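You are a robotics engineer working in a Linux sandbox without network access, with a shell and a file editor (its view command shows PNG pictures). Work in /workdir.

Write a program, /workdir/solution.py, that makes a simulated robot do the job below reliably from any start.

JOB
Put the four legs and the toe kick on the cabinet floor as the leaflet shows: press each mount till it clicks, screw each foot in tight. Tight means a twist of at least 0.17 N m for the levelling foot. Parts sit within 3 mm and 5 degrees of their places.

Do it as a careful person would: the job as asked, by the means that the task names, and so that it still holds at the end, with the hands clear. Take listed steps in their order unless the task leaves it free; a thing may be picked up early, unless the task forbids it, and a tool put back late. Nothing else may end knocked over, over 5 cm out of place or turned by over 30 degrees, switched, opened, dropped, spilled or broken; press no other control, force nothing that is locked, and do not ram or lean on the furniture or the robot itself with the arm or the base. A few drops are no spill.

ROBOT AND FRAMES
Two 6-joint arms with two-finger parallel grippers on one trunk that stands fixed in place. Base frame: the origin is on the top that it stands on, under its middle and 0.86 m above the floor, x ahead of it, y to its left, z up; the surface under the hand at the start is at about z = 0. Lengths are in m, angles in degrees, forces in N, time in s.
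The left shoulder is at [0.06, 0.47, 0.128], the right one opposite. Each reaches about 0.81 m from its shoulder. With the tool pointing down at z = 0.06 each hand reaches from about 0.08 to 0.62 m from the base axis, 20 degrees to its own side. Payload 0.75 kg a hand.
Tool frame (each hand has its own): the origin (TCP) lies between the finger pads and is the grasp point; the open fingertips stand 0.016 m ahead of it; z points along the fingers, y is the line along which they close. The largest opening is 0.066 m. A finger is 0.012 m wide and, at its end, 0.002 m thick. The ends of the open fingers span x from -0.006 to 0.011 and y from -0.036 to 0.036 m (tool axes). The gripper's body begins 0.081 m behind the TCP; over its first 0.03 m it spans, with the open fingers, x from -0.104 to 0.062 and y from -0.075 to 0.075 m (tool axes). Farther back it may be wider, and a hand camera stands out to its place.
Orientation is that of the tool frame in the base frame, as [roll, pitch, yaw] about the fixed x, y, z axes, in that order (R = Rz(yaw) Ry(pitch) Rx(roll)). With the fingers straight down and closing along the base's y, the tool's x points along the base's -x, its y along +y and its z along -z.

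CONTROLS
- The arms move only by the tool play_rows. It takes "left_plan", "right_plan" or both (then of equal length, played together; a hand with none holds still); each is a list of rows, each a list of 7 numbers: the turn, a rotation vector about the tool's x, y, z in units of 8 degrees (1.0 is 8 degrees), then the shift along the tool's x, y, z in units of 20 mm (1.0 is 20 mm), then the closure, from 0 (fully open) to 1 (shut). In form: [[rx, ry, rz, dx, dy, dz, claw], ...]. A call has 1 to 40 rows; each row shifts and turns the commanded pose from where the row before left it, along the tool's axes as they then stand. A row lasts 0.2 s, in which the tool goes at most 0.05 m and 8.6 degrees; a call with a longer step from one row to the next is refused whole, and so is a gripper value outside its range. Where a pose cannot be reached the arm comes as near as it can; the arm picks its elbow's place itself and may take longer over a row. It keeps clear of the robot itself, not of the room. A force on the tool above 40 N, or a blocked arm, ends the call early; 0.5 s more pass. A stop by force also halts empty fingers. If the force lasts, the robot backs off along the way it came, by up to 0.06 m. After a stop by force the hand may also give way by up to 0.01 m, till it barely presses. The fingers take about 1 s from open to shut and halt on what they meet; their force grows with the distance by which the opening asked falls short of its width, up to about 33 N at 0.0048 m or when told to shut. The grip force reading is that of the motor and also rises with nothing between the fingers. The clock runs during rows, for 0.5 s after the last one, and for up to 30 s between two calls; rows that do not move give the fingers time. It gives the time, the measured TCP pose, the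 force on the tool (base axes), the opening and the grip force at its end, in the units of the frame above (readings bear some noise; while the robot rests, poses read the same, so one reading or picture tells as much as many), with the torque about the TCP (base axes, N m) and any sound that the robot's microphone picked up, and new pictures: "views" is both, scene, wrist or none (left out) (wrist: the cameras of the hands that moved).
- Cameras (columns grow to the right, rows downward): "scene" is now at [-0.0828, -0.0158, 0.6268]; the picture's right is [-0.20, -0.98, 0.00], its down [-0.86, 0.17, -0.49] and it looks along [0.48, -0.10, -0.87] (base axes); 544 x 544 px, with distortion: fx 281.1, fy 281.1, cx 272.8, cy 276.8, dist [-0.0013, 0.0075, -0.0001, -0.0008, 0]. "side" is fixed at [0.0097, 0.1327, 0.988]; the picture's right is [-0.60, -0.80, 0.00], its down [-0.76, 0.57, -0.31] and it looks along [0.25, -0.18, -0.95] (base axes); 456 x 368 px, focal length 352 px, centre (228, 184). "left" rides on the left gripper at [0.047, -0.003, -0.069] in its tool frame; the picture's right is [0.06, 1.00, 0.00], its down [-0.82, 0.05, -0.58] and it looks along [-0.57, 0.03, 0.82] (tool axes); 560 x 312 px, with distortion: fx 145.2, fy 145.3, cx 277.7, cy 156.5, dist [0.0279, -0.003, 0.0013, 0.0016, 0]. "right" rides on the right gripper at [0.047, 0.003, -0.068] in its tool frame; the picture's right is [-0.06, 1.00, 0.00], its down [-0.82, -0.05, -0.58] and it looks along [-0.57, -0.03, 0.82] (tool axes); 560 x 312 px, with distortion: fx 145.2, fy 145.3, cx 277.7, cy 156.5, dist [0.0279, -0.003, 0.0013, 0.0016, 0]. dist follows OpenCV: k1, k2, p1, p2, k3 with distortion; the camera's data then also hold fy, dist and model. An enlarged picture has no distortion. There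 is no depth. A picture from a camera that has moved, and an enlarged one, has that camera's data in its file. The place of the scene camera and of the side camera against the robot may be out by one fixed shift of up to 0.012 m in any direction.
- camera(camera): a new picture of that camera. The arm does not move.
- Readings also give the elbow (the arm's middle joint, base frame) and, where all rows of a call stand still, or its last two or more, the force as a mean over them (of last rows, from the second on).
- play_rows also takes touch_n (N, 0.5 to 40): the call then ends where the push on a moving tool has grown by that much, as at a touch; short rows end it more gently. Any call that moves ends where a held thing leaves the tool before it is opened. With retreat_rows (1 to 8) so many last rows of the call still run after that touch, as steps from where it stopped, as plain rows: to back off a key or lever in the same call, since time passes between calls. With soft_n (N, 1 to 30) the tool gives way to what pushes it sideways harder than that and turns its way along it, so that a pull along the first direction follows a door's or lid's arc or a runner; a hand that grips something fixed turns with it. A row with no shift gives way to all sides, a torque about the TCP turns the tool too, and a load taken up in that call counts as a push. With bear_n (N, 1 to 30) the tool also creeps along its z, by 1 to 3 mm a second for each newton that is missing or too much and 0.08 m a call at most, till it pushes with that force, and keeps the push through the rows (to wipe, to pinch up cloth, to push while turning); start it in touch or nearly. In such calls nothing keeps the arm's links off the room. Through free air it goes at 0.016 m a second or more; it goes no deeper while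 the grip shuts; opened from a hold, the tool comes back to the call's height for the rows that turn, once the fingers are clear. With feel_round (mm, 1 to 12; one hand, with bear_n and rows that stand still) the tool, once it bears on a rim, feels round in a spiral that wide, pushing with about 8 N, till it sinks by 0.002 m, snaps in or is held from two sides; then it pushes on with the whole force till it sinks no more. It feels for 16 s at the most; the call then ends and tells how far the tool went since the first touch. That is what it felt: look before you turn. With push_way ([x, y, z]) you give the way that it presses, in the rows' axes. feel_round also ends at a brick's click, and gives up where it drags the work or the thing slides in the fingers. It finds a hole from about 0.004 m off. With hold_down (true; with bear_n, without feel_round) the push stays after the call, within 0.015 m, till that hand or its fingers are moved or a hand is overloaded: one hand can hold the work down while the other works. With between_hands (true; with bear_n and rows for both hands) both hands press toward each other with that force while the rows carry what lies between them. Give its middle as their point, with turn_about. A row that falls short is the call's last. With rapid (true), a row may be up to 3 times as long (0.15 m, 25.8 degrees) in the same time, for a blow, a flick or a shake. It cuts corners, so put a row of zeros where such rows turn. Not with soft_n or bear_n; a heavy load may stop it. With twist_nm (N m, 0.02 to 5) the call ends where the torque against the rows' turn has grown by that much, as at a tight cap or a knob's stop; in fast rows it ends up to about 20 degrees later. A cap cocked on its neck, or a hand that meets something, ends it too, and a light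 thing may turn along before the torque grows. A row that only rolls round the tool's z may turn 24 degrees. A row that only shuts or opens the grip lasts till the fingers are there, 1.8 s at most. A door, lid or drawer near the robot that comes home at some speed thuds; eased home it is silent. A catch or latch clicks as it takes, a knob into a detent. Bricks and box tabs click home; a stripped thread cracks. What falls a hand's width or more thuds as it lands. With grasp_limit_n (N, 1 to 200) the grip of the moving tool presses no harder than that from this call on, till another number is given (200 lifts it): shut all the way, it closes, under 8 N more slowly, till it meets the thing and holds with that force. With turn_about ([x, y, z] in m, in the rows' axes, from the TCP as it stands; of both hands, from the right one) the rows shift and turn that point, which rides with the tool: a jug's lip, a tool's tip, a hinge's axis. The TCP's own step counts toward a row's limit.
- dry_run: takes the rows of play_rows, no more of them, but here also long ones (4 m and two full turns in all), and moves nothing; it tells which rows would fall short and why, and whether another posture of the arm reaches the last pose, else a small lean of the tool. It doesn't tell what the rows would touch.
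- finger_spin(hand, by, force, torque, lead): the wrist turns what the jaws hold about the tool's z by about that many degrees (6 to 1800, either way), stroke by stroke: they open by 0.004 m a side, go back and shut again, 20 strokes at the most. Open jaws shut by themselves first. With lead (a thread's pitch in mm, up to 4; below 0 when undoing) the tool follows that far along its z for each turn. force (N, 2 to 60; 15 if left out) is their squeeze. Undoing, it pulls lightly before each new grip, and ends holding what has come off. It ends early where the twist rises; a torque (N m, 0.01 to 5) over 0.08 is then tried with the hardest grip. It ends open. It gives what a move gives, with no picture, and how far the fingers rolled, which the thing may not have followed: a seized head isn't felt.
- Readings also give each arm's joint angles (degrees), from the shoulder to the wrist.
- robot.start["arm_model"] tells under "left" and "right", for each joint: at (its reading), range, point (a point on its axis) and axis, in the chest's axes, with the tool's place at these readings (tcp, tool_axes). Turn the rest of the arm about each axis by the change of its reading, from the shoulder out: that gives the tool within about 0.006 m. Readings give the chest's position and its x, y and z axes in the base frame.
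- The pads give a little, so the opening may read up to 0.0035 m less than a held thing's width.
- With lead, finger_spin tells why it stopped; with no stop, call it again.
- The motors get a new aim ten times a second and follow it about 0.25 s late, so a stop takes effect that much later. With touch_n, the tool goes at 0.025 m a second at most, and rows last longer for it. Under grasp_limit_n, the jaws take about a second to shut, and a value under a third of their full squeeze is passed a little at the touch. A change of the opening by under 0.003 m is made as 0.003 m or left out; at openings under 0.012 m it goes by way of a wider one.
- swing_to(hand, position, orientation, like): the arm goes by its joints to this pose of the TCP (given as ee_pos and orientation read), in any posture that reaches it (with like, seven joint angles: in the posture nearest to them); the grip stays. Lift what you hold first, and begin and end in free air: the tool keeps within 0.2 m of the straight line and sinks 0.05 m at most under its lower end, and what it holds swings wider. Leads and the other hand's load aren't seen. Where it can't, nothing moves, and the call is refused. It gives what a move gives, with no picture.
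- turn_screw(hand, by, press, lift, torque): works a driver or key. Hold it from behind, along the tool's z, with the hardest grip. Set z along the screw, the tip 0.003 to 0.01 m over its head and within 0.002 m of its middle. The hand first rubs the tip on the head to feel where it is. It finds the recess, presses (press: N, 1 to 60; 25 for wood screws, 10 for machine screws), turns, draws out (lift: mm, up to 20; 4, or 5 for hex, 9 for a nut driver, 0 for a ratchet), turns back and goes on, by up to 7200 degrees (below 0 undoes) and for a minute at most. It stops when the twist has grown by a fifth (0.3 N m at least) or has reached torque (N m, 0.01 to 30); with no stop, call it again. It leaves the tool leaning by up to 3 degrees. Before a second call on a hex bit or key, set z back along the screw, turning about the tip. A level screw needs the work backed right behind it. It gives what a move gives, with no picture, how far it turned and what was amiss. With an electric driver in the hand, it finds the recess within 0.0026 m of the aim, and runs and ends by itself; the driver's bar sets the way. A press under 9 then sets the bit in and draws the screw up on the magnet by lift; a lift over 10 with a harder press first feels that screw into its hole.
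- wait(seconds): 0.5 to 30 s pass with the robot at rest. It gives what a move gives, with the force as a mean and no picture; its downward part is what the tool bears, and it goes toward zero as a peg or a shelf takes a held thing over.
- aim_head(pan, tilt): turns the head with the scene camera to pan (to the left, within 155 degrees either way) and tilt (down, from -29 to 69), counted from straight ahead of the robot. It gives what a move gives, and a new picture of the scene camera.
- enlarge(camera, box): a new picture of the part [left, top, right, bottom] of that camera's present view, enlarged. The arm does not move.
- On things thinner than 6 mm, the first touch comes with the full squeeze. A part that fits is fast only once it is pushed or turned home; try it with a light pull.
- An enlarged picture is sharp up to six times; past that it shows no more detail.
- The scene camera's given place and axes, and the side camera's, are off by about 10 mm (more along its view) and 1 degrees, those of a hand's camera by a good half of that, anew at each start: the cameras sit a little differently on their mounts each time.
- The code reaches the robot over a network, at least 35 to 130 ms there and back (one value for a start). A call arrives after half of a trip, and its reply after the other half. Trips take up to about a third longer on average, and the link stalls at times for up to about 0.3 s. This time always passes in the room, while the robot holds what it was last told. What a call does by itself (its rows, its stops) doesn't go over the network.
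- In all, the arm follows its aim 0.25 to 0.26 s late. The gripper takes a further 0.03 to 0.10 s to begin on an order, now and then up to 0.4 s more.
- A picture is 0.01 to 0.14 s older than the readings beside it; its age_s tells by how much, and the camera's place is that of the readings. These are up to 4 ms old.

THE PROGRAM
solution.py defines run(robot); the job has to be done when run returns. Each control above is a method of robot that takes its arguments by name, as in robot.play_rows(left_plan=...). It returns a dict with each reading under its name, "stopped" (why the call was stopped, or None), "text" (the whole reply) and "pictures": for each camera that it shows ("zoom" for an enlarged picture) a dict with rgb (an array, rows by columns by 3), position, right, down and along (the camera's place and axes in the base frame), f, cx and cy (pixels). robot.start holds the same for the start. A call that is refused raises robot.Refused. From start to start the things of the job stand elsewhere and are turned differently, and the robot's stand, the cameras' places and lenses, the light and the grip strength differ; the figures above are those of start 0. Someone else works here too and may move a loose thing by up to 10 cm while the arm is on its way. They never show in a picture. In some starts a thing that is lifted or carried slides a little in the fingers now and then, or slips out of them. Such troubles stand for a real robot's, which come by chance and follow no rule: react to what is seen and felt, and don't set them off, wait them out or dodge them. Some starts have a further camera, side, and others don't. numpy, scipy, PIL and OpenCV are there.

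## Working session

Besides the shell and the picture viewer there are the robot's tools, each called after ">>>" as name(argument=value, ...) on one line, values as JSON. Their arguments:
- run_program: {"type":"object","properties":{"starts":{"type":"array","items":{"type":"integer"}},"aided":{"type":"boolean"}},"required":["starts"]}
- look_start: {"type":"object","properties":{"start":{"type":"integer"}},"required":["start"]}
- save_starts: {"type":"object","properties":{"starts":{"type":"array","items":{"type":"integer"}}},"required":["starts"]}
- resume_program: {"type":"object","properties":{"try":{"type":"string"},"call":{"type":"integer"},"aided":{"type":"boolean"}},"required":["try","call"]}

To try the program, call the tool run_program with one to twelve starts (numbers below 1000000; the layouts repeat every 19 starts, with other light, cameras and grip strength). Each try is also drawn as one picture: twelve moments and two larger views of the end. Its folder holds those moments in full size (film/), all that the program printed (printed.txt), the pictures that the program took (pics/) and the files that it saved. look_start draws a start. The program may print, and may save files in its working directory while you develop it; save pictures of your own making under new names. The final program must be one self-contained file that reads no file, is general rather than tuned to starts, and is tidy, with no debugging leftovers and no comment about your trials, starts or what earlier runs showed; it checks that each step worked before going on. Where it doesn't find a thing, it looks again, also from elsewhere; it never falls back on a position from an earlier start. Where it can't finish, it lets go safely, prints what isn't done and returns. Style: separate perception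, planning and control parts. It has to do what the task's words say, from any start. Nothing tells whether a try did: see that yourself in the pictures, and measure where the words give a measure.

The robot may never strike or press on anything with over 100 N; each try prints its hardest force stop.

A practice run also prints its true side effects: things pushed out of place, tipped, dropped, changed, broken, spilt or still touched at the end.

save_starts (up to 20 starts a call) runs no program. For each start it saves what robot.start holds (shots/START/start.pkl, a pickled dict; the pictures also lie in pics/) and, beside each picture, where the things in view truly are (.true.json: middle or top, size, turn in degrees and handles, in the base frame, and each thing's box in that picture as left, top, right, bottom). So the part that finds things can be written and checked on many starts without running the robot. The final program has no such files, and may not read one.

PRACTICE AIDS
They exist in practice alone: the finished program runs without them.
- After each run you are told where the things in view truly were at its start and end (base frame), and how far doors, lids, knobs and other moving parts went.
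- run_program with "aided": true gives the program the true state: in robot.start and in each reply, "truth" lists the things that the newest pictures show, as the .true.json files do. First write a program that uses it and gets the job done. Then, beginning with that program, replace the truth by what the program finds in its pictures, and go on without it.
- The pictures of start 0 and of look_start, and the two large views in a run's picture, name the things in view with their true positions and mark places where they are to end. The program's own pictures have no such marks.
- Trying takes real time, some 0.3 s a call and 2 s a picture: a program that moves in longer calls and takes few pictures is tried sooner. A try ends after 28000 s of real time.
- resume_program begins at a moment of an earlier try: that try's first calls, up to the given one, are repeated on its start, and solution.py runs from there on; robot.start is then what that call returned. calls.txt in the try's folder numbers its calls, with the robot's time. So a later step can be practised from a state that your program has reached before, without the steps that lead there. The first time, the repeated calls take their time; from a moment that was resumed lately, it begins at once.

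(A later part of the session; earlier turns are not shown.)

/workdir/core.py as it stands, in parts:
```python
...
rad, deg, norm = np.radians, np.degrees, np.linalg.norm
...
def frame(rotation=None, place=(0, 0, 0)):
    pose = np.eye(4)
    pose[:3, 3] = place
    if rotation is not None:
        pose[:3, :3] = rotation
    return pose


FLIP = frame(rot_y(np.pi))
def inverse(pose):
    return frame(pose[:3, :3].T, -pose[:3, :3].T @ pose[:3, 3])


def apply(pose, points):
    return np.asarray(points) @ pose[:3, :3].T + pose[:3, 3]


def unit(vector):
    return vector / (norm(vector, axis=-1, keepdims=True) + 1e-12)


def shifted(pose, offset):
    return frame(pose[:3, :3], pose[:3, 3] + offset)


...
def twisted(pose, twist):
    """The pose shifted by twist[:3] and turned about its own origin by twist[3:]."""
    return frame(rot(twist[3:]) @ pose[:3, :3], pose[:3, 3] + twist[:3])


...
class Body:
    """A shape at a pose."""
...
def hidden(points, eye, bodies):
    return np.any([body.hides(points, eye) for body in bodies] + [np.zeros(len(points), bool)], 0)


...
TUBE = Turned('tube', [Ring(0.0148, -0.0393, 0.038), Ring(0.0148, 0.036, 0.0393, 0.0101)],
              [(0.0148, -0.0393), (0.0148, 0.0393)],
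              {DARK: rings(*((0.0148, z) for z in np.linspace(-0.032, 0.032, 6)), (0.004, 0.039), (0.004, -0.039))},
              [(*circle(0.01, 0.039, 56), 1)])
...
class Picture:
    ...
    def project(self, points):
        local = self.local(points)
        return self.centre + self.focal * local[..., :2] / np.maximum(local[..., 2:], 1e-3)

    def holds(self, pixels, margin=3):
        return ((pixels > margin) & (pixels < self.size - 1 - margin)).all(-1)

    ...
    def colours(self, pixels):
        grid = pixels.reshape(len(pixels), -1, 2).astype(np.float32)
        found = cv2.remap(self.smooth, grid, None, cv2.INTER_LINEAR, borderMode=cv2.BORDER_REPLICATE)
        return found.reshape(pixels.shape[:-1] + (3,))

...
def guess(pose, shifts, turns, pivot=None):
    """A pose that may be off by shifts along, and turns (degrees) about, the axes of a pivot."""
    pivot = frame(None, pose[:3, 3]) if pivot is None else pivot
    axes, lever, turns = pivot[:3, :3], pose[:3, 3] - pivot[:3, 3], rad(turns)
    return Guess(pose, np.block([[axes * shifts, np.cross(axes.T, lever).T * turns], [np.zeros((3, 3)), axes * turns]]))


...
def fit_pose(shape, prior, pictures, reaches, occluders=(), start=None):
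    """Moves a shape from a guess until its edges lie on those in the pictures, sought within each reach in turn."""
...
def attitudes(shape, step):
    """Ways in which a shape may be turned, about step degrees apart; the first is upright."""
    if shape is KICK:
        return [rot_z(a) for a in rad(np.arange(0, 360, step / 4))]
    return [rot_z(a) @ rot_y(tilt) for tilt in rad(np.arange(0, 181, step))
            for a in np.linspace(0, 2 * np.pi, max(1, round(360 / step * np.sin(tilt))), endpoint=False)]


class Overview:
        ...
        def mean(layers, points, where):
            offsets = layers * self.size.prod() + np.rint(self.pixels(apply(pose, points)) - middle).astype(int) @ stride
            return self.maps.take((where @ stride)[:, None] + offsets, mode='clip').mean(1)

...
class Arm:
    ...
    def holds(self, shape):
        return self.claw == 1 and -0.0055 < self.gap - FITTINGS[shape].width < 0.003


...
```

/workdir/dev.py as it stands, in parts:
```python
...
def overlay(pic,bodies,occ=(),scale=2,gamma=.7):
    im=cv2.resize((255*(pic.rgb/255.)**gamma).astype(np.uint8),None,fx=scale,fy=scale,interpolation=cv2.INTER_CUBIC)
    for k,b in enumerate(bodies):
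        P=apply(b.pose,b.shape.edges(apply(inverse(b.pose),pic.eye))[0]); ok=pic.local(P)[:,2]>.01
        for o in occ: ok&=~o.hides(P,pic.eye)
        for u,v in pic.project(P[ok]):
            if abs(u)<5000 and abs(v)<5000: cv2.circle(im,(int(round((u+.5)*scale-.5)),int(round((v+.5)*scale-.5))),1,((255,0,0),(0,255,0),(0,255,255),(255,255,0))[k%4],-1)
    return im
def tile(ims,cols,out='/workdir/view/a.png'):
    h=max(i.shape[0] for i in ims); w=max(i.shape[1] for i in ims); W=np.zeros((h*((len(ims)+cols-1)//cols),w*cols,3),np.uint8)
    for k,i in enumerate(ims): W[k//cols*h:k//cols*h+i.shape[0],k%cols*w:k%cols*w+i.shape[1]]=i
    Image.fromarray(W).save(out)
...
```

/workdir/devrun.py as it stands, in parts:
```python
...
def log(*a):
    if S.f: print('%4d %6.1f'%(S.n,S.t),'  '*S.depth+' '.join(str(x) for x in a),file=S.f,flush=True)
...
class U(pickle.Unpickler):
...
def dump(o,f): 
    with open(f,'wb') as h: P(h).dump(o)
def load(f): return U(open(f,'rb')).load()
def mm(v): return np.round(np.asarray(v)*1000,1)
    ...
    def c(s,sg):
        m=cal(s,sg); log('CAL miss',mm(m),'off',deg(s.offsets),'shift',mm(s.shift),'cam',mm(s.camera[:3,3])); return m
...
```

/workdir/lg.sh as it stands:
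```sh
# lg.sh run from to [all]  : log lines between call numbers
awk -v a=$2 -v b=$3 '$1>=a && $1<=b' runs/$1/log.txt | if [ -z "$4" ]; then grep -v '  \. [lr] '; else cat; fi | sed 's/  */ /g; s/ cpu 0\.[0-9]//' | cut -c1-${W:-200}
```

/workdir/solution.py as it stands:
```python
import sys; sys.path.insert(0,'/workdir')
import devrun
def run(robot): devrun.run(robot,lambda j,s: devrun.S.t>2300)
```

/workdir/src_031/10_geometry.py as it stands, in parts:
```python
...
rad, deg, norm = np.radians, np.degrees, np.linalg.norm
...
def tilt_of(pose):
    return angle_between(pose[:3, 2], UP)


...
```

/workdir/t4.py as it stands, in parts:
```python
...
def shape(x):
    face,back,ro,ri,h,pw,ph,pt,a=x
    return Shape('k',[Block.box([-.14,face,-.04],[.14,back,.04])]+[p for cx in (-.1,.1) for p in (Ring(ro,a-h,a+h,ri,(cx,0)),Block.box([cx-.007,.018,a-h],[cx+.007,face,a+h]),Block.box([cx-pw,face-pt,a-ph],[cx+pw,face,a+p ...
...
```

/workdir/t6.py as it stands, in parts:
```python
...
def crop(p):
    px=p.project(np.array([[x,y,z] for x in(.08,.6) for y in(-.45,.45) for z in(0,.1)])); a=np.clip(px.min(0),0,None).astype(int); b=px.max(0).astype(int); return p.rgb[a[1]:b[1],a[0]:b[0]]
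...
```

```bash
cd /workdir; W=200 sh lg.sh 031_start9 436 465 | cut -c1-190 | grep -v 'SEAT\|lacks' | head -40; sed -n 1,60p dev.py
```

```text
 439 524.8 relax 
 441 525.8 LOC in_hand tube share 0.92/87 at [206.5 59.5 78.7] tilt 0.1 d [ 0.1 -0.1 0.3] 0.3° TRUE [214. 64. 78.] tilt 0 yaw -16.0 err [-7.5 -4.5 0.7]
 441 525.8 let_go right 0.0516 
 441 525.8 relax 
 442 526.8 grip 0.0516 
 443 528.0 withdraw right [-0.002, -0.008, 0.054] 
 444 529.9 check_seat right tube0 
 445 529.9 LOC at_panel panel share 0.99/143 at [308.5 100.8 32. ] tilt 0.0 d [ 0.3 -0.4 0. ] 0.0° TRUE [315. 106. 23.] tilt 0 yaw 178.0 err [-6.5 -5.2 0. ]
 446 529.9 LOC at_placed tube share 0.85/94 at [207.1 59.4 78. ] tilt 0.3 d [-0. -0.6 -0.6] 0.4° TRUE [214. 64. 78.] tilt 0 yaw -16.0 err [-6.9 -4.6 0. ]
 446 529.9 == STEP tube home 7 placed 7
 446 529.9 pick [tube@[562. 228. 52.]/44°] [tube1] 
 446 529.9 plan pick Move(4.2 left [576.2 231.3 78.2]/13°/171 52 [tube@[562. 228. 52.]/44° tube@[16. 0. 24.]/129°])
 446 529.9 plan end_view Move(-0.8 left [568.5 238.4 183.8]/31°/-64 None None)
 449 542.1 LOC at_end tube share 0.41/57 at [571. 232.5 51.9] tilt 50.3 d [ 8.6 4.3 -0.6] 7.0° TRUE [586. 240. 40.] tilt 38 yaw -66.0 err [-15. -7.5 11.9]
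 449 542.1 !! TROUBLE the tube is not where it was
 449 542.1 back_off 
 449 542.1 relax 
 450 543.3 withdraw left [-0.015, 0.02, 0.043] 
 451 545.3 take_stock tube 
 461 552.1 LOC panel_in panel share 0.97/213 at [307.3 101.1 32.1] tilt 0.0 d [-1.2 0.3 0.1] 0.0° TRUE [315. 106. 23.] tilt 0 yaw 178.0 err [-7.7 -4.9 0.1]
 461 552.1 SEARCH panel [307.3 101.1 32. ]/179°/177 TRUE [315. 106. 23.] tilt 0 yaw 178.0 err [-7.7 -4.9 0. ]
 461 552.1 toe kick@[489. 54. 54.]/1° q 0.99 TRUE [513. 60. 54.] tilt 0 yaw -90.0 err [-9.4 -6.2 -0.1]
 461 552.1 foot@[415. 294. 30.]/1° q 0.73 TRUE [422. 300. 30.] tilt 0 yaw -111.0 err [-6.7 -5.5 0.3]
 461 552.1 foot@[ 415. -117. 30.]/0° q 0.66 TRUE [ 424. -112. 30.] tilt 0 yaw 31.0 err [-8.9 -5.3 0.2]
 461 552.1 foot@[ 515. -205. 30.]/0° q 0.56 TRUE [ 523. -198. 31.] tilt 0 yaw -90.0 err [-8.2 -6.6 -0.8]
 461 552.1 foot@[493. 380. 17.]/47° q 0.49 TRUE [499. 386. 17.] tilt 50 yaw 138.0 err [-5.7 -6.2 0.4]
 461 552.1 tube@[562. 228. 53.]/44° q 0.45 TRUE [586. 240. 40.] tilt 38 yaw -66.0 err [-23.6 -11.9 12.6]
 461 552.1 == STEP tube home 7 placed 7
 461 552.1 pick [tube@[562. 228. 53.]/44°] [tube1] 
 461 552.1 plan pick Move(5.4 left [575.8 228.6 78.6]/5°/-177 52 [tube@[562. 228. 53.]/44° tube@[16. 0. 24.]/129°])
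 461 552.1 plan end_view Move(-0.8 left [568.2 238.3 184.1]/31°/-64 None None)
 463 561.0 LOC at_end tube share 0.39/54 at [570.8 233.7 53.8] tilt 49.0 d [8.4 5.6 1.2] 7.3° TRUE [586. 240. 40.] tilt 38 yaw -66.0 err [-15.2 -6.3 13.8]
 463 561.0 !! TROUBLE the tube is not where it was
 463 561.0 back_off 
 463 561.0 relax 
 464 562.2 withdraw left [-0.015, 0.021, 0.043] 
 465 564.0 take_stock tube 
from core import *
import pickle,os
from PIL import Image
np.set_printoptions(suppress=True,precision=2,linewidth=200)
def down(p,yaw=0,pitch=0,roll=0): return frame(rot_z(rad(yaw))@rot_y(np.pi)@rot_y(rad(pitch))@rot([rad(roll),0,0]),p)
def calposes(m,side,c):
    sh=m.shoulder[:2]; az=np.arctan2(*(c[:2]-sh)[::-1]); out=[]
    for spin,pitch,roll,z in [(0,0,0,.21),(80,0,0,.17),(70,22,-18,.17),(0,32,0,.16),(-70,22,18,.17),(-85,0,0,.17),(-20,-18,0,.19)]:
        R=rot_z(az)@rot_y(-rad(pitch))@rot([rad(roll),0,0])@rot_y(np.pi)@rot_z(rad(spin*SIDES[side]))
        look=R@[-.2,0,1]; p=np.r_[c[:2],.032]-look/-look[2]*(z+.069-.032)-R@[.047,0,-.069]
        p[0]=np.clip(p[0],.15,.40); p[2]=z
        for k in range(40):
            q=m.read_joints(frame(R,p))
            if q is not None and q[2]>rad(35): break
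            p[:2]+=(sh-p[:2])/norm(sh-p[:2])*.01
        out.append(q)
    return out
def park(a): return a.model.read_joints(down([0.24,-0.42*SIDES[a.side],0.28],16*SIDES[a.side]))
def overlay(pic,bodies,occ=(),scale=2,gamma=.7):
    im=cv2.resize((255*(pic.rgb/255.)**gamma).astype(np.uint8),None,fx=scale,fy=scale,interpolation=cv2.INTER_CUBIC)
    for k,b in enumerate(bodies):
        P=apply(b.pose,b.shape.edges(apply(inverse(b.pose),pic.eye))[0]); ok=pic.local(P)[:,2]>.01
        for o in occ: ok&=~o.hides(P,pic.eye)
        for u,v in pic.project(P[ok]):
            if abs(u)<5000 and abs(v)<5000: cv2.circle(im,(int(round((u+.5)*scale-.5)),int(round((v+.5)*scale-.5))),1,((255,0,0),(0,255,0),(0,255,255),(255,255,0))[k%4],-1)
    return im
def tile(ims,cols,out='/workdir/view/a.png'):
    h=max(i.shape[0] for i in ims); w=max(i.shape[1] for i in ims); W=np.zeros((h*((len(ims)+cols-1)//cols),w*cols,3),np.uint8)
    for k,i in enumerate(ims): W[k//cols*h:k//cols*h+i.shape[0],k%cols*w:k%cols*w+i.shape[1]]=i
    Image.fromarray(W).save(out)
def show(a,tag=''):
    r=a.reply;h=a.side; T=a.pose
    print(tag,'t',r['time'],'p',T[:3,3]*1000,'z',deg(T[:2,2]),'F',r[h+'_ft_force'],r[h+'_wrist_torque'],'gap',r[h+'_finger_gap'],r[h+'_grasp_force'],r['stopped'],{k:v for k,v in r.items() if not k.startswith(('left_','right_','chest','head')) and k not in('text','time','stopped','pictures','truth','arm_model') and 'joints allow' not in k} or '')
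def dev_calibrate(a,Tp):
    S=[]; corr=np.eye(4)
    for q in calposes(a.model,a.side,Tp[:3,3]):
        a.sweep(q); pics=[a.picture(b) for b in ([0,0,560,312],[130,0,430,167])]; nom=pics[0].pose; best=None
        for k in range(5):
            c=corr@frame(rot(np.random.randn(3)*.04*(k>0)))
            for p in pics: p.pose=nom@c
            T,sh,n=fit_pose(PANEL,Tp,pics,(.02,.012,.006,.003,.001,.0005),np.r_[[.05]*3,[.1]*3])
            if best is None or n>best[0]: best=(n,sh,Tp@inverse(T)@pics[0].pose)
            if sh>.6: break
        if best[0]>150: S.append((a.joints,best[2])); corr=inverse(nom)@best[2]
    print(a.side,'cal',a.model.calibrate(S)*1000,deg(a.model.offsets),a.model.shift*1000,a.model.camera[:3,3]*1000)
def truth(r,name): return [t for t in r['truth'] if name in t['name']]
def save_state(arms,name,**k): pickle.dump(dict(arms={h:{x:getattr(a,x) for x in('model','claw','heading','aim')} for h,a in arms.items()},**k),open('/workdir/st_%s.pkl'%name,'wb'))
def load_state(robot,name):
    D=pickle.load(open('/workdir/st_%s.pkl'%name,'rb')); arms={}
    for h,d in D['arms'].items():
        a=Arm.__new__(Arm); a.robot=robot; a.side=h; a.__dict__.update(d); a.take(robot.start); arms[h]=a
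    return arms,D
class Rec:
    def __init__(s): s.L=[]
    def __call__(s,a,tag,boxes=([0,0,560,312],[190,90,370,190])):
        pics=[a.picture(b) for b in boxes]
        for p in pics: p.smooth=None
        s.L.append(dict(tag=tag,side=a.side,pose=a.pose,gap=a.gap,pics=pics,truth=a.reply.get('truth'))); pickle.dump(s.L,open('rec.pkl','wb'))
def loadrec(d):
    L=pickle.load(open('/workdir/runs/%s/rec.pkl'%d,'rb'))
```

```bash
cd /workdir; W=200 sh lg.sh 031_start18 120 290 | cut -c1-200 | grep -v 'SEAT\|lacks\|relax\|approach\|withdraw\|grip\|tube@\[.*q 0\|foot@\[.*q 0\|kick@\[.*q \|back_off\|panel_in' | sed -n 8,75p
```

```text
 135 173.4 plan pick Move(10.5 left [ 181.8 -107.2 29. ]/26°/-7 62 [mount@[ 201. -111. 26.]/116° mount@[16. 0. 11.]/90°]) cpu 3.1
 138 186.2 LOC at_loose mount share 0.87/100 at [ 199.2 -112.4 26.3] tilt 111.3 d [-1.4 -1.5 0.1] 5.0° TRUE [ 183. -118. 25.] tilt 111 yaw 50.0 err [16.2 5.6 1.3]
 138 186.2 plan pick Move(9.8 left [ 180.8 -108.1 30.6]/22°/-8 62 [mount@[ 199. -112. 26.]/111° mount@[16. 0. 11.]/90°]) cpu 3.4
 140 191.2 LOC at_loose mount share 0.89/101 at [ 199. -112.4 26.2] tilt 111.3 d [-0.2 0. -0.1] 0.1° TRUE [ 183. -118. 25.] tilt 111 yaw 50.0 err [16. 5.6 1.2]
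 140 191.2 close_in left [ 180.5 -108.1 30.5]/22°/-8 
 149 201.5 LOC in_hand mount share 0.91/98 at [ 196.4 -109.8 82.5] tilt 110.3 d [-1.7 0.8 0.5] 0.8° TRUE [ 181. -115. 82.] tilt 110 yaw 53.0 err [15.4 5.2 0.5]
 149 201.5 == STEP mount home 2 placed 2
 149 201.5 deliver left [mount2] 
 149 201.5 plan put Move(7.7 left [251.8 317.8 43.5]/20°/60 62 None) cpu 1.9
 149 201.5 set_down left Move(7.7 left [251.8 317.8 43.5]/20°/60 62 None) 
 151 208.9 LOC in_hand mount share 0.92/101 at [262. 331. 88.3] tilt 109.4 d [0. 0.1 0.3] 0.1° TRUE [249. 326. 89.] tilt 109 yaw 130.0 err [13. 5. -0.7]
 154 212.6 press [251.6 317.8 43.2]/20°/60 5 
 157 215.6 let_go left 0.062 
 160 219.8 == STEP mount home 2 placed 2
 160 219.8 shift_panel 
 160 219.8 plan from_above Move(0.6 left [395.8 178.1 57.2]/0°/91 62 None)
 160 219.8 plan from_above Move(0.5 left [271.1 175.1 57.6]/0°/76 62 None)
 161 222.3 check_seat left mount3 
 162 222.3 LOC at_panel panel share 0.95/178 at [352.4 77.8 31.8] tilt 0.1 d [-0.2 0.4 -0.2] 0.1° TRUE [338. 70. 23.] tilt 0 yaw -89.0 err [14.4 7.8 -0.2]
 163 222.3 LOC at_placed mount share 0.86/118 at [270.2 175.4 40.5] tilt 0.5 d [-0.1 -0.7 -0.1] 0.5° TRUE [257. 169. 41.] tilt 0 yaw -114.0 err [13.2 6.4 -0.5]
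 164 224.1 close_in left [270.2 175.4 58.5]/0°/76 
 173 235.2 let_go left 0.062 
 176 239.4 take_stock mount 
 186 244.5 SEARCH cpu 3.2 panel [345.9 59.2 32. ]/179°/-84 TRUE [331. 52. 23.] tilt 0 yaw -84.0 err [14.9 7.2 0. ]
 186 244.5 mount@[ 326. -182. 34.]/0° q 0.81 TRUE [ 308. -189. 35.] tilt 0 yaw -89.0 err [18.1 7.2 -1.3]
 186 244.5 mount@[254. 336. 42.]/138° q 0.53 TRUE [241. 330. 40.] tilt 110 yaw 119.0 err [13.2 5.7 1.6]
 186 244.5 == STEP mount home 2 placed 2
 186 244.5 pick [mount@[ 326. -182. 34.]/0° mount@[254. 336. 42.]/138°] [mount0 mount2] 
 186 244.5 plan pick Move(1.7 right [ 326.2 -181.8 51.7]/0°/-119 62 [mount@[ 326. -182. 34.]/0° mount@[ 0. 0. 18.]/179°])
 188 255.0 LOC at_loose mount share 0.93/132 at [ 326.7 -180.2 35.6] tilt 0.2 d [0.6 1.5 1.8] 0.2° TRUE [ 308. -189. 35.] tilt 0 yaw -89.0 err [18.7 8.8 0.6]
 188 255.0 plan pick Move(1.0 right [ 326.7 -180.2 53.6]/0°/-134 62 [mount@[ 327. -180. 36.]/0° mount@[ 0. 0. 18.]/179°])
 190 257.1 LOC at_loose mount share 0.93/124 at [ 327.1 -180. 35.6] tilt 0.3 d [0.4 0.3 0.1] 0.3° TRUE [ 308. -189. 35.] tilt 0 yaw -89.0 err [19.1 9. 0.6]
 190 257.1 close_in right [ 327.1 -179.9 53.6]/0°/-134 
 196 264.5 LOC in_hand mount share 0.90/101 at [ 327.6 -179.9 98.9] tilt 0.1 d [-0.7 -0.4 -0.4] 0.3° TRUE [ 309. -188. 98.] tilt 1 yaw -89.0 err [18.6 8.1 0.9]
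 196 264.5 == STEP mount home 2 placed 2
 196 264.5 deliver right [mount0 mount2] 
 196 264.5 plan put Move(0.4 right [277.2 -48. 59.4]/0°/-114 62 mount2)
 196 264.5 insert right Move(0.4 right [277.2 -48. 59.4]/0°/-114 62 mount2) 
 196 264.5 line_up right mount2 [277.2 -48. 59.4]/0°/-114 
 199 268.1 LOC at_panel panel share 0.86/118 at [347.2 59.7 31.4] tilt 0.0 d [ 1.3 0.5 -0.6] 0.0° TRUE [331. 52. 23.] tilt 0 yaw -84.0 err [16.2 7.7 -0.6]
 200 268.1 LOC in_hand mount share 0.88/97 at [292.7 -18. 65. ] tilt 0.5 d [ 0.1 0.1 -0.3] 0.1° TRUE [276. -26. 65.] tilt 0 yaw -69.0 err [16.7 8. 0. ]
 202 270.1 LOC in_hand mount share 0.92/101 at [276.8 -48.2 64.7] tilt 0.5 d [-0. 0. -0.] 0.1° TRUE [260. -56. 65.] tilt 0 yaw -69.0 err [16.8 7.8 -0.3]
 209 277.2 press [278.1 -47.3 59. ]/0°/-114 27 None 
 217 284.2 LOC in_hand mount share 0.88/97 at [278. -47.1 40.8] tilt 0.6 d [-0.1 -0.1 0.2] 1.0° TRUE [261. -55. 41.] tilt 0 yaw -69.0 err [17. 7.9 -0.2]
 217 284.2 let_go right 0.062 
 220 288.8 check_seat right mount2 
 221 288.8 LOC at_panel panel share 0.90/112 at [346.5 59.6 31.8] tilt 0.0 d [-0.7 -0.1 -0.2] 0.0° TRUE [331. 52. 23.] tilt 0 yaw -84.0 err [15.5 7.6 -0.2]
 222 288.8 LOC at_placed mount share 0.83/113 at [277.6 -47.2 40.7] tilt 0.5 d [ 0.4 0.8 -0.7] 0.5° TRUE [261. -55. 41.] tilt 0 yaw -69.0 err [16.6 7.8 -0.3]
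 222 288.8 == STEP mount home 3 placed 3
 222 288.8 pick [mount@[254. 336. 42.]/138°] [mount0] 
 222 288.8 plan pick Move(14.0 left [248.8 317.6 36.9]/48°/-104 62 [mount@[254. 336. 42.]/138° mount@[-16. 0. 11.]/90°])
 225 301.6 LOC at_loose mount share 0.52/66 at [256.7 340.8 40.7] tilt 123.7 d [ 2.6 5.1 -0.9] 15.3° TRUE [241. 330. 40.] tilt 110 yaw 119.0 err [15.7 10.8 0.7]
 225 301.6 LOC at_loose mount share 0.56/68 at [257.3 343. 39.3] tilt 119.9 d [ 0.6 2.2 -1.4] 3.8° cpu 1.6 TRUE [241. 330. 40.] tilt 110 yaw 119.0 err [16.3 13. -0.7]
 225 301.6 !! TROUBLE the mount is not where it was
 227 306.4 take_stock mount 
 237 314.3 SEARCH panel [345.9 59.1 32. ]/179°/-84 TRUE [331. 52. 23.] tilt 0 yaw -84.0 err [14.9 7.1 0. ]
 237 314.3 mount@[254. 336. 42.]/138° q 0.41 TRUE [241. 330. 40.] tilt 110 yaw 119.0 err [13.1 5.6 1.5]
 237 314.3 == STEP mount home 3 placed 3
 237 314.3 pick [mount@[254. 336. 42.]/138°] [mount0] 
 237 314.3 plan pick Move(15.0 left [246.7 318.3 36.6]/50°/76 62 [mount@[254. 336. 42.]/138° mount@[16. 0. 11.]/90°])
 239 323.3 LOC at_loose mount share 0.50/54 at [254. 335.2 43. ] tilt 131.3 d [-0.1 -0.4 1.5] 8.8° TRUE [241. 330. 40.] tilt 110 yaw 119.0 err [13. 5.2 3. ]
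 239 323.3 LOC at_loose mount share 0.55/59 at [253.7 334.8 43.6] tilt 130.8 d [-0.3 -0.4 0.6] 0.6° cpu 1.3 TRUE [241. 330. 40.] tilt 110 yaw 119.0 err [12.7 4.8 3.6]
 239 323.3 !! TROUBLE the mount is not where it was
 241 327.8 take_stock mount 
 251 333.9 SEARCH cpu 5.8 panel [345.9 59.1 32. ]/179°/-84 TRUE [331. 52. 23.] tilt 0 yaw -84.0 err [14.9 7.1 0. ]
 251 333.9 mount@[ 584. -109. 27.]/140° q 0.37 TRUE [261. -55. 41.] tilt 0 yaw -69.0 err [323.3 -54.4 -13.8]
 251 333.9 == STEP mount home 3 placed 3
 251 333.9 pick [mount@[ 584. -109. 27.]/140°] [mount0] 
```

```bash
cd /workdir; cat > ovs.py <<'EOF'
# ovs.py file.pkl... : overlay of stored fits
import sys,devrun,dev,cv2
from devrun import *
ims=[]
for f in sys.argv[1:]:
    D=load(f)
    if 'picture' in D: continue
    for p in D['pictures']:
        im=overlay(p,[Body(D['shape'],D['pose'])],scale=1.4); ims+= [cv2.resize(p.rgb,im.shape[1::-1]),im]
dev.tile(ims,4)
EOF
python ovs.py runs/031_start18/ov/0225_mount.pkl runs/031_start18/ov/0239_mount.pkl runs/031_start9/ov/0449_tube.pkl runs/031_start6/ov/0726_foot.pkl; python -c "
from PIL import Image
a=Image.open('/workdir/view/a.png'); b=Image.open('/workdir/runs/031_start18/ov/0237_survey.jpg'); print(a.size,b.size)
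b=b.crop((300,250,900,650)); c=Image.new('RGB',(a.size[0],a.size[1]+400)); c.paste(a,(0,0)); c.paste(b,(0,a.size[1])); c.resize((c.size[0]*3//4,c.size[1]*3//4)).save('/workdir/view/a.png')"
```

```text
(3136, 874) (1771, 742)
```

View /workdir/view/a.png

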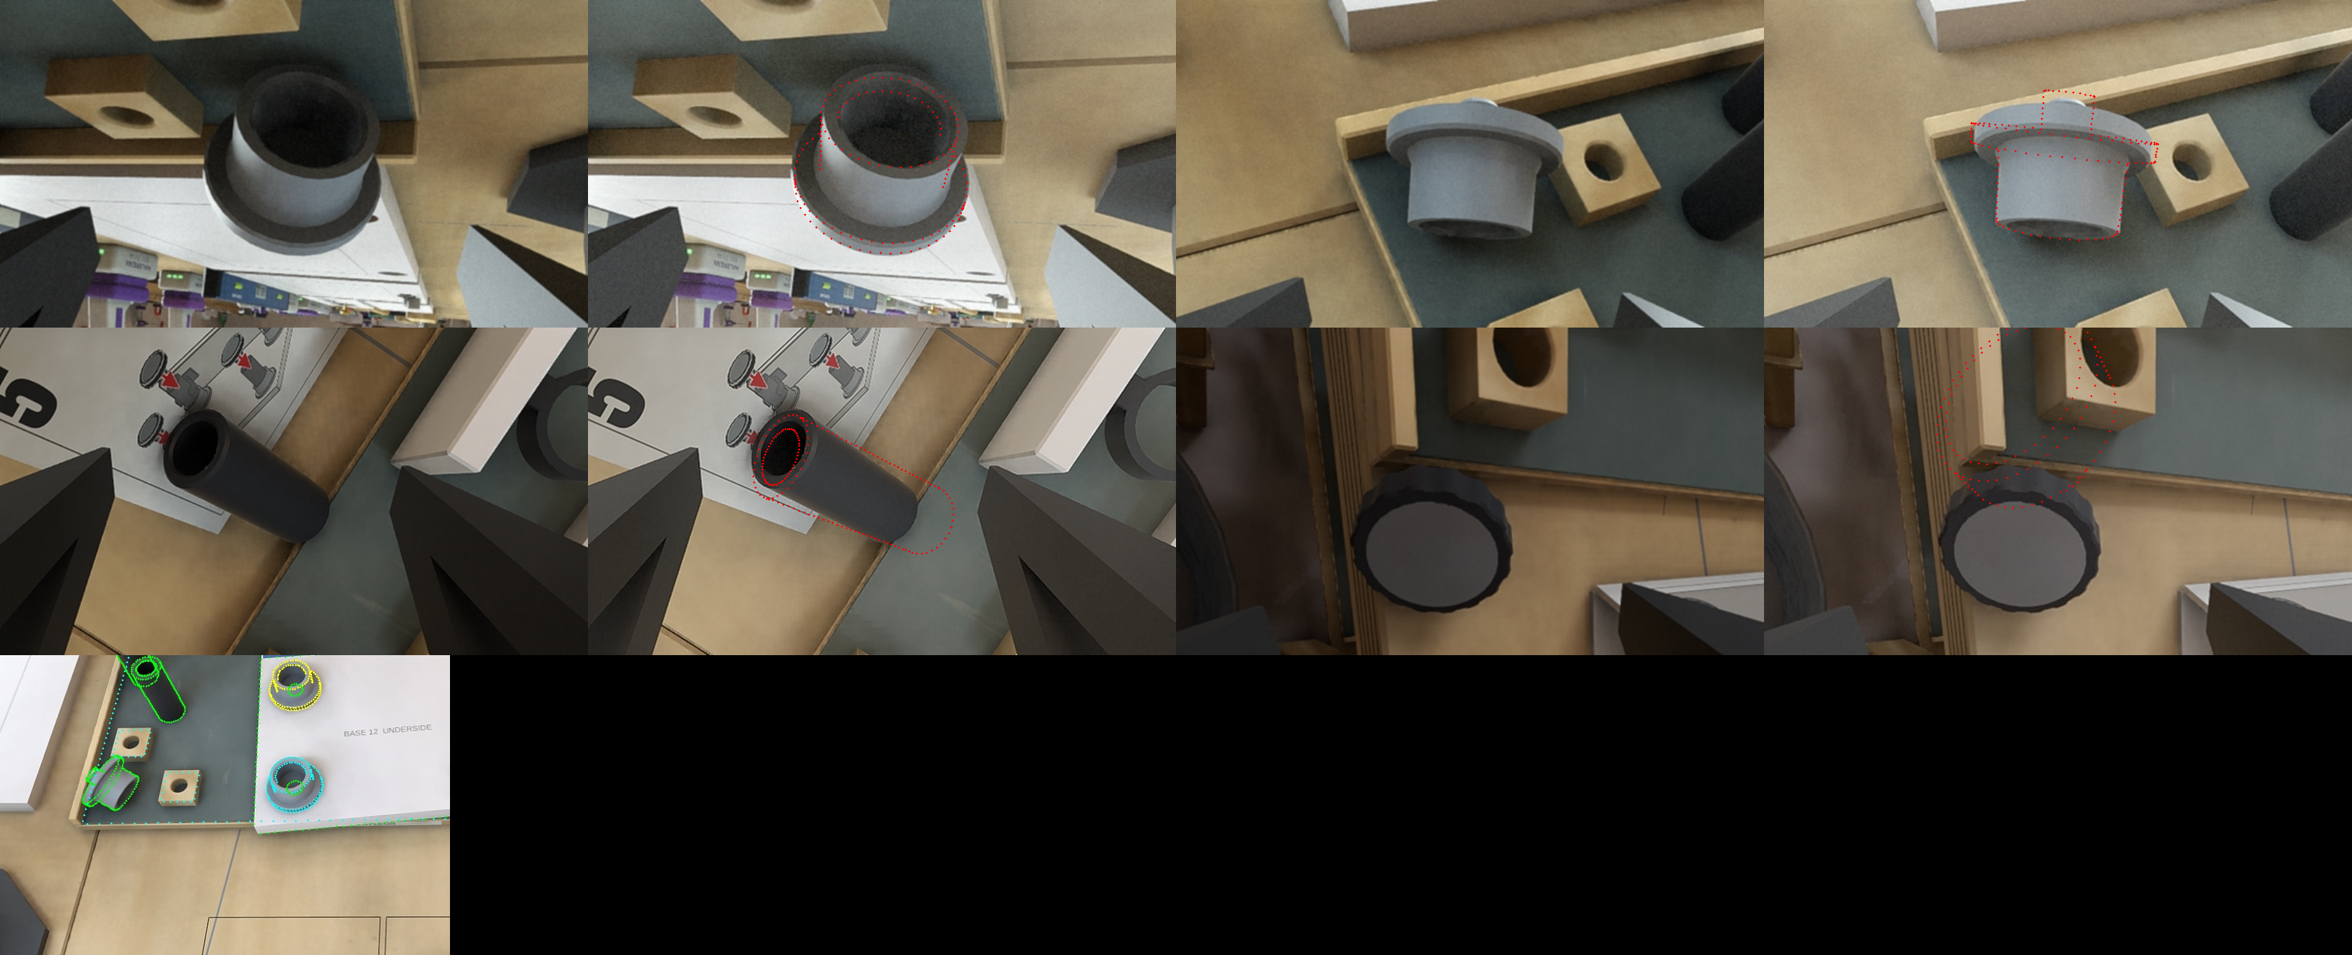

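```bash
cd /workdir; sed -n 1,75p src/10_geometry.py | grep -v '^$'; sed -n 281,307p src/20_shapes.py; cat > mkset.py <<'EOF'
import devrun,glob,pickle
from devrun import *
L=[]
for f in sorted(glob.glob('runs/03[1-9]*/ov/*.pkl')+glob.glob('runs/029*/ov/*.pkl')):
    if f.endswith(('mount.pkl','tube.pkl','foot.pkl')):
        D=load(f)
        if D['who'] in('at_loose','at_end') and D['truth']:
            T=[t for t in D['truth'] if D['shape'].name in t['name']]
            t=min(T,key=lambda t:norm(D['pose'][:3,3]-t['centre'])) if T else None
            L.append((f,D['shape'].name,D['share'],tilt_of(D['pose']),t and t['tilt'],t and norm(D['pose'][:3,3]-t['centre'])))
pickle.dump(L,open('looseset.pkl','wb'))
print(len(L))
for n in('mount','tube','foot'):
    s=np.array([l[2] for l in L if l[1]==n]); print(n,len(s),np.percentile(s,[0,5,25,50,75,100])*100)
print(sum(l[4] is not None and l[4]>13 for l in L))
EOF
python mkset.py
```

```text
"""Fits four legs and the toe kick to the cabinet floor, as the leaflet shows."""
from collections import Counter, namedtuple
from contextlib import suppress
import cv2
import numpy as np
from scipy.optimize import least_squares
from scipy.spatial.transform import Rotation
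# ----------------------------------------------------------------------------
# Geometry
# ----------------------------------------------------------------------------
rad, deg, norm = np.radians, np.degrees, np.linalg.norm
UP = np.array([0.0, 0.0, 1.0])
def rot(vector):
    return Rotation.from_rotvec(vector).as_matrix()
def rotvec(matrix):
    return Rotation.from_matrix(matrix[:3, :3]).as_rotvec()
def rot_y(angle):
    c, s = np.cos(angle), np.sin(angle)
    return np.array([[c, 0, s], [0, 1, 0], [-s, 0, c]])
def rot_z(angle):
    c, s = np.cos(angle), np.sin(angle)
    return np.array([[c, -s, 0], [s, c, 0], [0, 0, 1]])
def frame(rotation=None, place=(0, 0, 0)):
    pose = np.eye(4)
    pose[:3, 3] = place
    if rotation is not None:
        pose[:3, :3] = rotation
    return pose
FLIP = frame(rot_y(np.pi))
def inverse(pose):
    return frame(pose[:3, :3].T, -pose[:3, :3].T @ pose[:3, 3])
def apply(pose, points):
    return np.asarray(points) @ pose[:3, :3].T + pose[:3, 3]
def unit(vector):
    return vector / (norm(vector, axis=-1, keepdims=True) + 1e-12)
def shifted(pose, offset):
    return frame(pose[:3, :3], pose[:3, 3] + offset)
def raised(pose, height):
    return shifted(pose, height * UP)
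def backed(pose, way):
    """The pose drawn back along its own z."""
    return shifted(pose, -way * pose[:3, 2])
def twisted(pose, twist):
    """The pose shifted by twist[:3] and turned about its own origin by twist[3:]."""
    return frame(rot(twist[3:]) @ pose[:3, :3], pose[:3, 3] + twist[:3])


def hand_points(gap):
    """Points on the skin of the gripper, in its tool frame."""
    points = []
    for back in (0, 0.008, 0.017, 0.028, 0.042, 0.06, 0.08):
        half, inner, outer = min(0.006 + 0.36 * back, 0.028), 0.075 * back, min(0.002 + 0.42 * back, 0.03)
        across = gap / 2 + np.array([inner, outer])
        points.append(lattice(0.0025 + np.array([-half, 0, half]), np.r_[across, -across], [FINGERTIP - back]))
    points.append(lattice([-0.035, 0, 0.035], np.linspace(-0.075, 0.075, 7), [-0.081, -0.111]))
    points.append(lattice([0.035, 0.062], [-0.02, 0, 0.02], [-0.066, -0.092]))
    points += [lattice([x], [-0.022, 0, 0.022], [z]) for x, z in
               ((-0.104, -0.094), (-0.082, -0.103), (-0.06, -0.11), (-0.113, -0.117), (-0.073, -0.136))]
    points += [circle(0.04, z, 8)[0] for z in (-0.14, -0.185, -0.23)]
    return np.concatenate(points)


def gripper(gap):
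    """The gripper as something that blocks the view."""
    limits = [0.017, -gap / 2 - 0.0002, gap / 2 + 0.01, 0.0153, 0.0103, 0.06]
    fingers = [Block([[0, 0, 1], [0, -s, -0.075], [0, s, 0.42], [1, 0, 0.36], [-1, 0, 0.36], [0, 0, -1]], limits)
               for s in (1, -1)]
    return Shape('gripper', fingers + [Block.box([-0.035, -0.075, -0.115], [0.035, 0.075, -0.081]),
                                       Block.box([-0.11, -0.022, -0.135], [-0.035, 0.022, -0.094]),
                                       Ring(0.04, -0.24, -0.115)])


433
mount 163 [54.7 75.3 89.7 92.3 94.5 99.3]
tube 146 [22.  41.  87.7 91.6 94.4 99.2]
foot 124 [31.  70.2 79.6 83.  85.2 92.4]
91
```

```bash
cd /workdir; export OMP_NUM_THREADS=1; cat >> src/40_edges.py <<'EOF'
def hunt(shape, poses, pictures, occluders):
    """The best fit to be found from rough poses: round after round, the best few are shaken and fitted again."""
    random, fits = np.random.default_rng(0), []
    for _ in range(10):
        fits += [fit_pose(shape, guess(pose, 0.012, 20), pictures, (0.008, 0.005, 0.003, 0.0015, 0.0008), occluders)
                 for pose in poses]
        fits.sort(key=lambda fit: -fit.share * fit.count ** 0.5)
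        if fits[0].share > 0.76:
            break
        poses = [twisted(fits[k].pose, random.normal(size=6) * np.repeat([0.005, 0.25], 3))
                 for k in (0, 0, 1, 2, 4, 7, 11, 16) for _ in range(4)]
    return fits[0]


EOF
python build.py; cat > t20.py <<'EOF'
import devrun,pickle,time,sys
from devrun import *
import core
L=pickle.load(open('looseset.pkl','rb')); eye=np.array([-.08,0,.63]); rng=np.random.default_rng(1)
hard=[l for l in L if l[2]<.66]; easy=[l for l in L if l[2]>.76 and l[4] and l[4]>13][::4]
def starts(shape,pose,grounds=None):
    sight=unit(pose[:3,3]-eye); P=[shifted(pose,w*sight) for w in (0,-.012,.012,-.024,.024)]
    return P+[p@FLIP for p in P]*(shape is TUBE)+[frame(t,pose[:3,3]+w*sight) for t in attitudes(shape,45) for w in (0,.018)]
part=int(sys.argv[1])
for l in (hard+easy)[part::2]:
    D=load(l[0]); shape=D['shape']; g=D['guesses'][1 if len(D['guesses'])>2 else 0].pose
    if l in easy:
        ax=unit(rng.normal(size=3))*rad(30); g=twisted(D['pose'],np.r_[unit(D['pose'][:3,3]-eye)*rng.choice([-.02,.02])+rng.normal(size=3)*.003,ax])
    t=time.process_time(); f=core.hunt(shape,starts(shape,g),D['pictures'],D['occluders'])
    print(l[0][5:],'%.2f'%l[2],'true tilt',l[4],'d %.0f'%(1000*l[5]) if l[5] else None,'->','%.2f/%d'%f[1:],'tilt %.0f'%tilt_of(f.pose),'moved',mm(norm(f.pose[:3,3]-D['pose'][:3,3])),'cpu %.1f'%(time.process_time()-t),flush=True)
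EOF
(python t20.py 0 > a1.txt & python t20.py 1 > a2.txt; wait); cat a1.txt a2.txt | sort | sed 's/031_start//; s/ov\///; s/.pkl//'
```

```text
029_start0/0089_mount 0.95 true tilt 27 d 5 -> 0.96/135 tilt 27 moved 1.2 cpu 3.2
029_start11/0163_mount 0.65 true tilt 38 d 23 -> 0.91/122 tilt 38 moved 2.1 cpu 2.0
029_start13/0091_mount 0.94 true tilt 27 d 5 -> 0.92/130 tilt 28 moved 0.1 cpu 6.2
029_start13/0185_mount 0.94 true tilt 38 d 4 -> 0.93/125 tilt 38 moved 0.0 cpu 3.1
029_start13/0223_mount 0.91 true tilt 38 d 4 -> 0.80/108 tilt 38 moved 3.2 cpu 8.3
029_start13/0261_mount 0.92 true tilt 38 d 3 -> 0.90/122 tilt 38 moved 1.9 cpu 2.5
029_start13/0299_mount 0.91 true tilt 38 d 4 -> 0.91/122 tilt 38 moved 2.0 cpu 5.4
029_start2/0091_mount 0.98 true tilt 27 d 6 -> 0.97/140 tilt 27 moved 0.0 cpu 3.9
029_start2/0161_mount 0.91 true tilt 36 d 6 -> 0.76/98 tilt 39 moved 0.3 cpu 2.1
10/0128_mount 0.91 true tilt 27 d 4 -> 0.92/123 tilt 27 moved 0.0 cpu 2.6
10/0883_foot 0.81 true tilt 66 d 8 -> 0.78/73 tilt 64 moved 0.1 cpu 2.8
12/0168_mount 0.99 true tilt 27 d 10 -> 0.99/123 tilt 27 moved 0.0 cpu 3.6
13/0171_mount 0.97 true tilt 38 d 3 -> 0.97/117 tilt 38 moved 0.0 cpu 2.2
15/0136_mount 0.92 true tilt 27 d 16 -> 0.93/124 tilt 27 moved 0.0 cpu 8.2
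15/0926_foot 0.31 true tilt 4 d 77 -> 0.38/44 tilt 28 moved 4.9 cpu 14.6
15/0962_tube 0.23 true tilt 0 d 343 -> 0.68/82 tilt 109 moved 26.9 cpu 12.4
15/0976_tube 0.22 true tilt 0 d 341 -> 0.65/79 tilt 109 moved 28.5 cpu 9.4
17/0241_mount 0.62 true tilt 51 d 15 -> 0.83/112 tilt 54 moved 2.2 cpu 4.6
17/0783_foot 0.41 true tilt 49 d 82 -> 0.81/52 tilt 82 moved 31.0 cpu 7.8
18/0138_mount 0.87 true tilt 111 d 17 -> 0.86/99 tilt 111 moved 1.8 cpu 3.1
18/0225_mount 0.56 true tilt 110 d 21 -> 0.86/114 tilt 110 moved 8.5 cpu 2.6
18/0239_mount 0.55 true tilt 110 d 14 -> 0.85/101 tilt 110 moved 3.0 cpu 9.2
4/0809_foot 0.85 true tilt 50 d 5 -> 0.82/79 tilt 49 moved 0.1 cpu 4.0
6/0166_mount 0.93 true tilt 27 d 23 -> 0.92/126 tilt 27 moved 0.1 cpu 2.1
6/0726_foot 0.43 true tilt 50 d 41 -> 0.77/89 tilt 50 moved 32.0 cpu 5.0
6/0837_foot 0.53 true tilt 0 d 412 -> 0.74/85 tilt 124 moved 39.4 cpu 14.4
6/0853_foot 0.57 true tilt 0 d 385 -> 0.75/86 tilt 146 moved 21.5 cpu 9.9
9/0266_mount 0.86 true tilt 27 d 8 -> 0.77/101 tilt 29 moved 1.6 cpu 2.5
9/0449_tube 0.41 true tilt 38 d 21 -> 0.95/131 tilt 37 moved 14.2 cpu 2.0
9/0463_tube 0.39 true tilt 38 d 21 -> 0.97/133 tilt 37 moved 15.4 cpu 1.9
9/0477_tube 0.43 true tilt 38 d 22 -> 0.94/129 tilt 38 moved 16.3 cpu 2.0
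9/0491_tube 0.35 true tilt 38 d 22 -> 0.97/134 tilt 37 moved 15.4 cpu 2.2
9/0505_tube 0.41 true tilt 38 d 20 -> 0.94/130 tilt 38 moved 13.7 cpu 2.0
9/0519_tube 0.36 true tilt 38 d 21 -> 0.97/134 tilt 37 moved 13.3 cpu 2.1
9/0533_tube 0.40 true tilt 38 d 21 -> 0.97/134 tilt 37 moved 13.2 cpu 2.0
9/0547_tube 0.49 true tilt 38 d 20 -> 0.97/133 tilt 37 moved 13.4 cpu 1.7
9/0561_tube 0.37 true tilt 38 d 21 -> 0.98/135 tilt 37 moved 14.3 cpu 2.7
```

```bash
cd /workdir; export OMP_NUM_THREADS=1; cat > t21.py <<'EOF'
import devrun,pickle,time,sys
from devrun import *
import core,dev
L=pickle.load(open('looseset.pkl','rb')); eye=np.array([-.08,0,.63])
def starts(shape,pose,grounds=None):
    sight=unit(pose[:3,3]-eye); P=[shifted(pose,w*sight) for w in (0,-.012,.012,-.024,.024)]
    return P+[p@FLIP for p in P]*(shape is TUBE)+[frame(t,pose[:3,3]+w*sight) for t in attitudes(shape,45) for w in (0,.018)]
def traits(shape,pose,p,occ):
    spots,col=shape.spots(apply(inverse(pose),p.eye)); w=apply(pose,spots); px=p.project(w)
    ok=~hidden(w,p.eye,occ)&p.holds(px); main=next(iter(shape.skin)); ok&=col==main
    c=p.colours(px[ok][None])[0]+4; lg=np.log(c); b=lg.mean(1)
    return ok.sum(),np.exp(np.median(b)),np.percentile(b,85)-np.percentile(b,15),np.percentile(lg[:,0]-lg[:,2],80),np.exp(np.percentile(b,80))/np.percentile(p.rgb.mean(2),90)
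R={}
for l in L[::2]:
    if l[2]>.72:
        D=load(l[0]); R.setdefault(l[1],[]).append(traits(D['shape'],D['pose'],D['pictures'][0],D['occluders']))
np.set_printoptions(precision=2)
for k,v in R.items(): print(k,len(v)); print(np.percentile(v,[0,3,50,97,100],axis=0).T)
ims=[];G=[]
for f in '15/0926_foot 15/0962_tube 15/0976_tube 17/0783_foot 6/0837_foot 6/0853_foot'.split():
    D=load('runs/031_start%s.pkl'%f.replace('/','/ov/')); shape=D['shape']; g=D['guesses'][1 if len(D['guesses'])>2 else 0].pose
    fit=core.hunt(shape,starts(shape,g),D['pictures'],D['occluders']); print(f,fit[1:],np.array(traits(shape,fit.pose,D['pictures'][0],D['occluders'])))
    ims.append(overlay(D['pictures'][0],[Body(shape,fit.pose)],scale=1)); G.append((f,fit))
dev.tile(ims,3); pickle.dump([(f,tuple(x)) for f,x in G],open('ghosts.pkl','wb'))
EOF
python t21.py
```

```text
mount 80
[[ 22.    22.    33.    36.    40.  ]
 [ 61.26  81.62 118.04 152.63 164.87]
 [  0.14   0.16   0.3    0.67   0.9 ]
 [ -0.2   -0.2   -0.03   0.5    0.53]
 [  0.52   0.65   0.93   1.09   1.11]]
tube 68
[[27.   34.   36.   39.   41.  ]
 [31.39 34.71 52.93 77.49 87.41]
 [ 0.47  0.86  1.56  2.    2.59]
 [-0.16 -0.13  0.09  0.52  0.79]
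 [ 0.26  0.28  0.41  0.67  0.67]]
foot 54
[[10.   10.59 12.   14.82 40.  ]
 [27.92 30.57 50.56 64.74 72.04]
 [ 0.12  0.13  0.26  0.6   0.72]
 [-0.18 -0.13  0.07  0.39  0.49]
 [ 0.3   0.31  0.41  0.55  0.67]]
15/0926_foot (np.float64(0.3757197820048182), np.float64(44.85032182568383)) [ 14.   163.43   0.29  -0.03   0.96]
15/0962_tube (np.float64(0.6753797140707072), np.float64(82.4237584366368)) [40.   32.24  0.59  0.92  0.36]
15/0976_tube (np.float64(0.6508975583650118), np.float64(79.43445627619113)) [41.   35.62  0.73  0.9   0.38]
17/0783_foot (np.float64(0.8068922429585574), np.float64(52.847570020947884)) [14.   45.3   0.28 -0.06  0.39]
6/0837_foot (np.float64(0.7414591560287271), np.float64(85.02517018939879)) [20.   57.54  1.08  0.16  0.84]
6/0853_foot (np.float64(0.7527382539731549), np.float64(86.10317186262887)) [18.   53.63  0.5   0.16  0.64]
```

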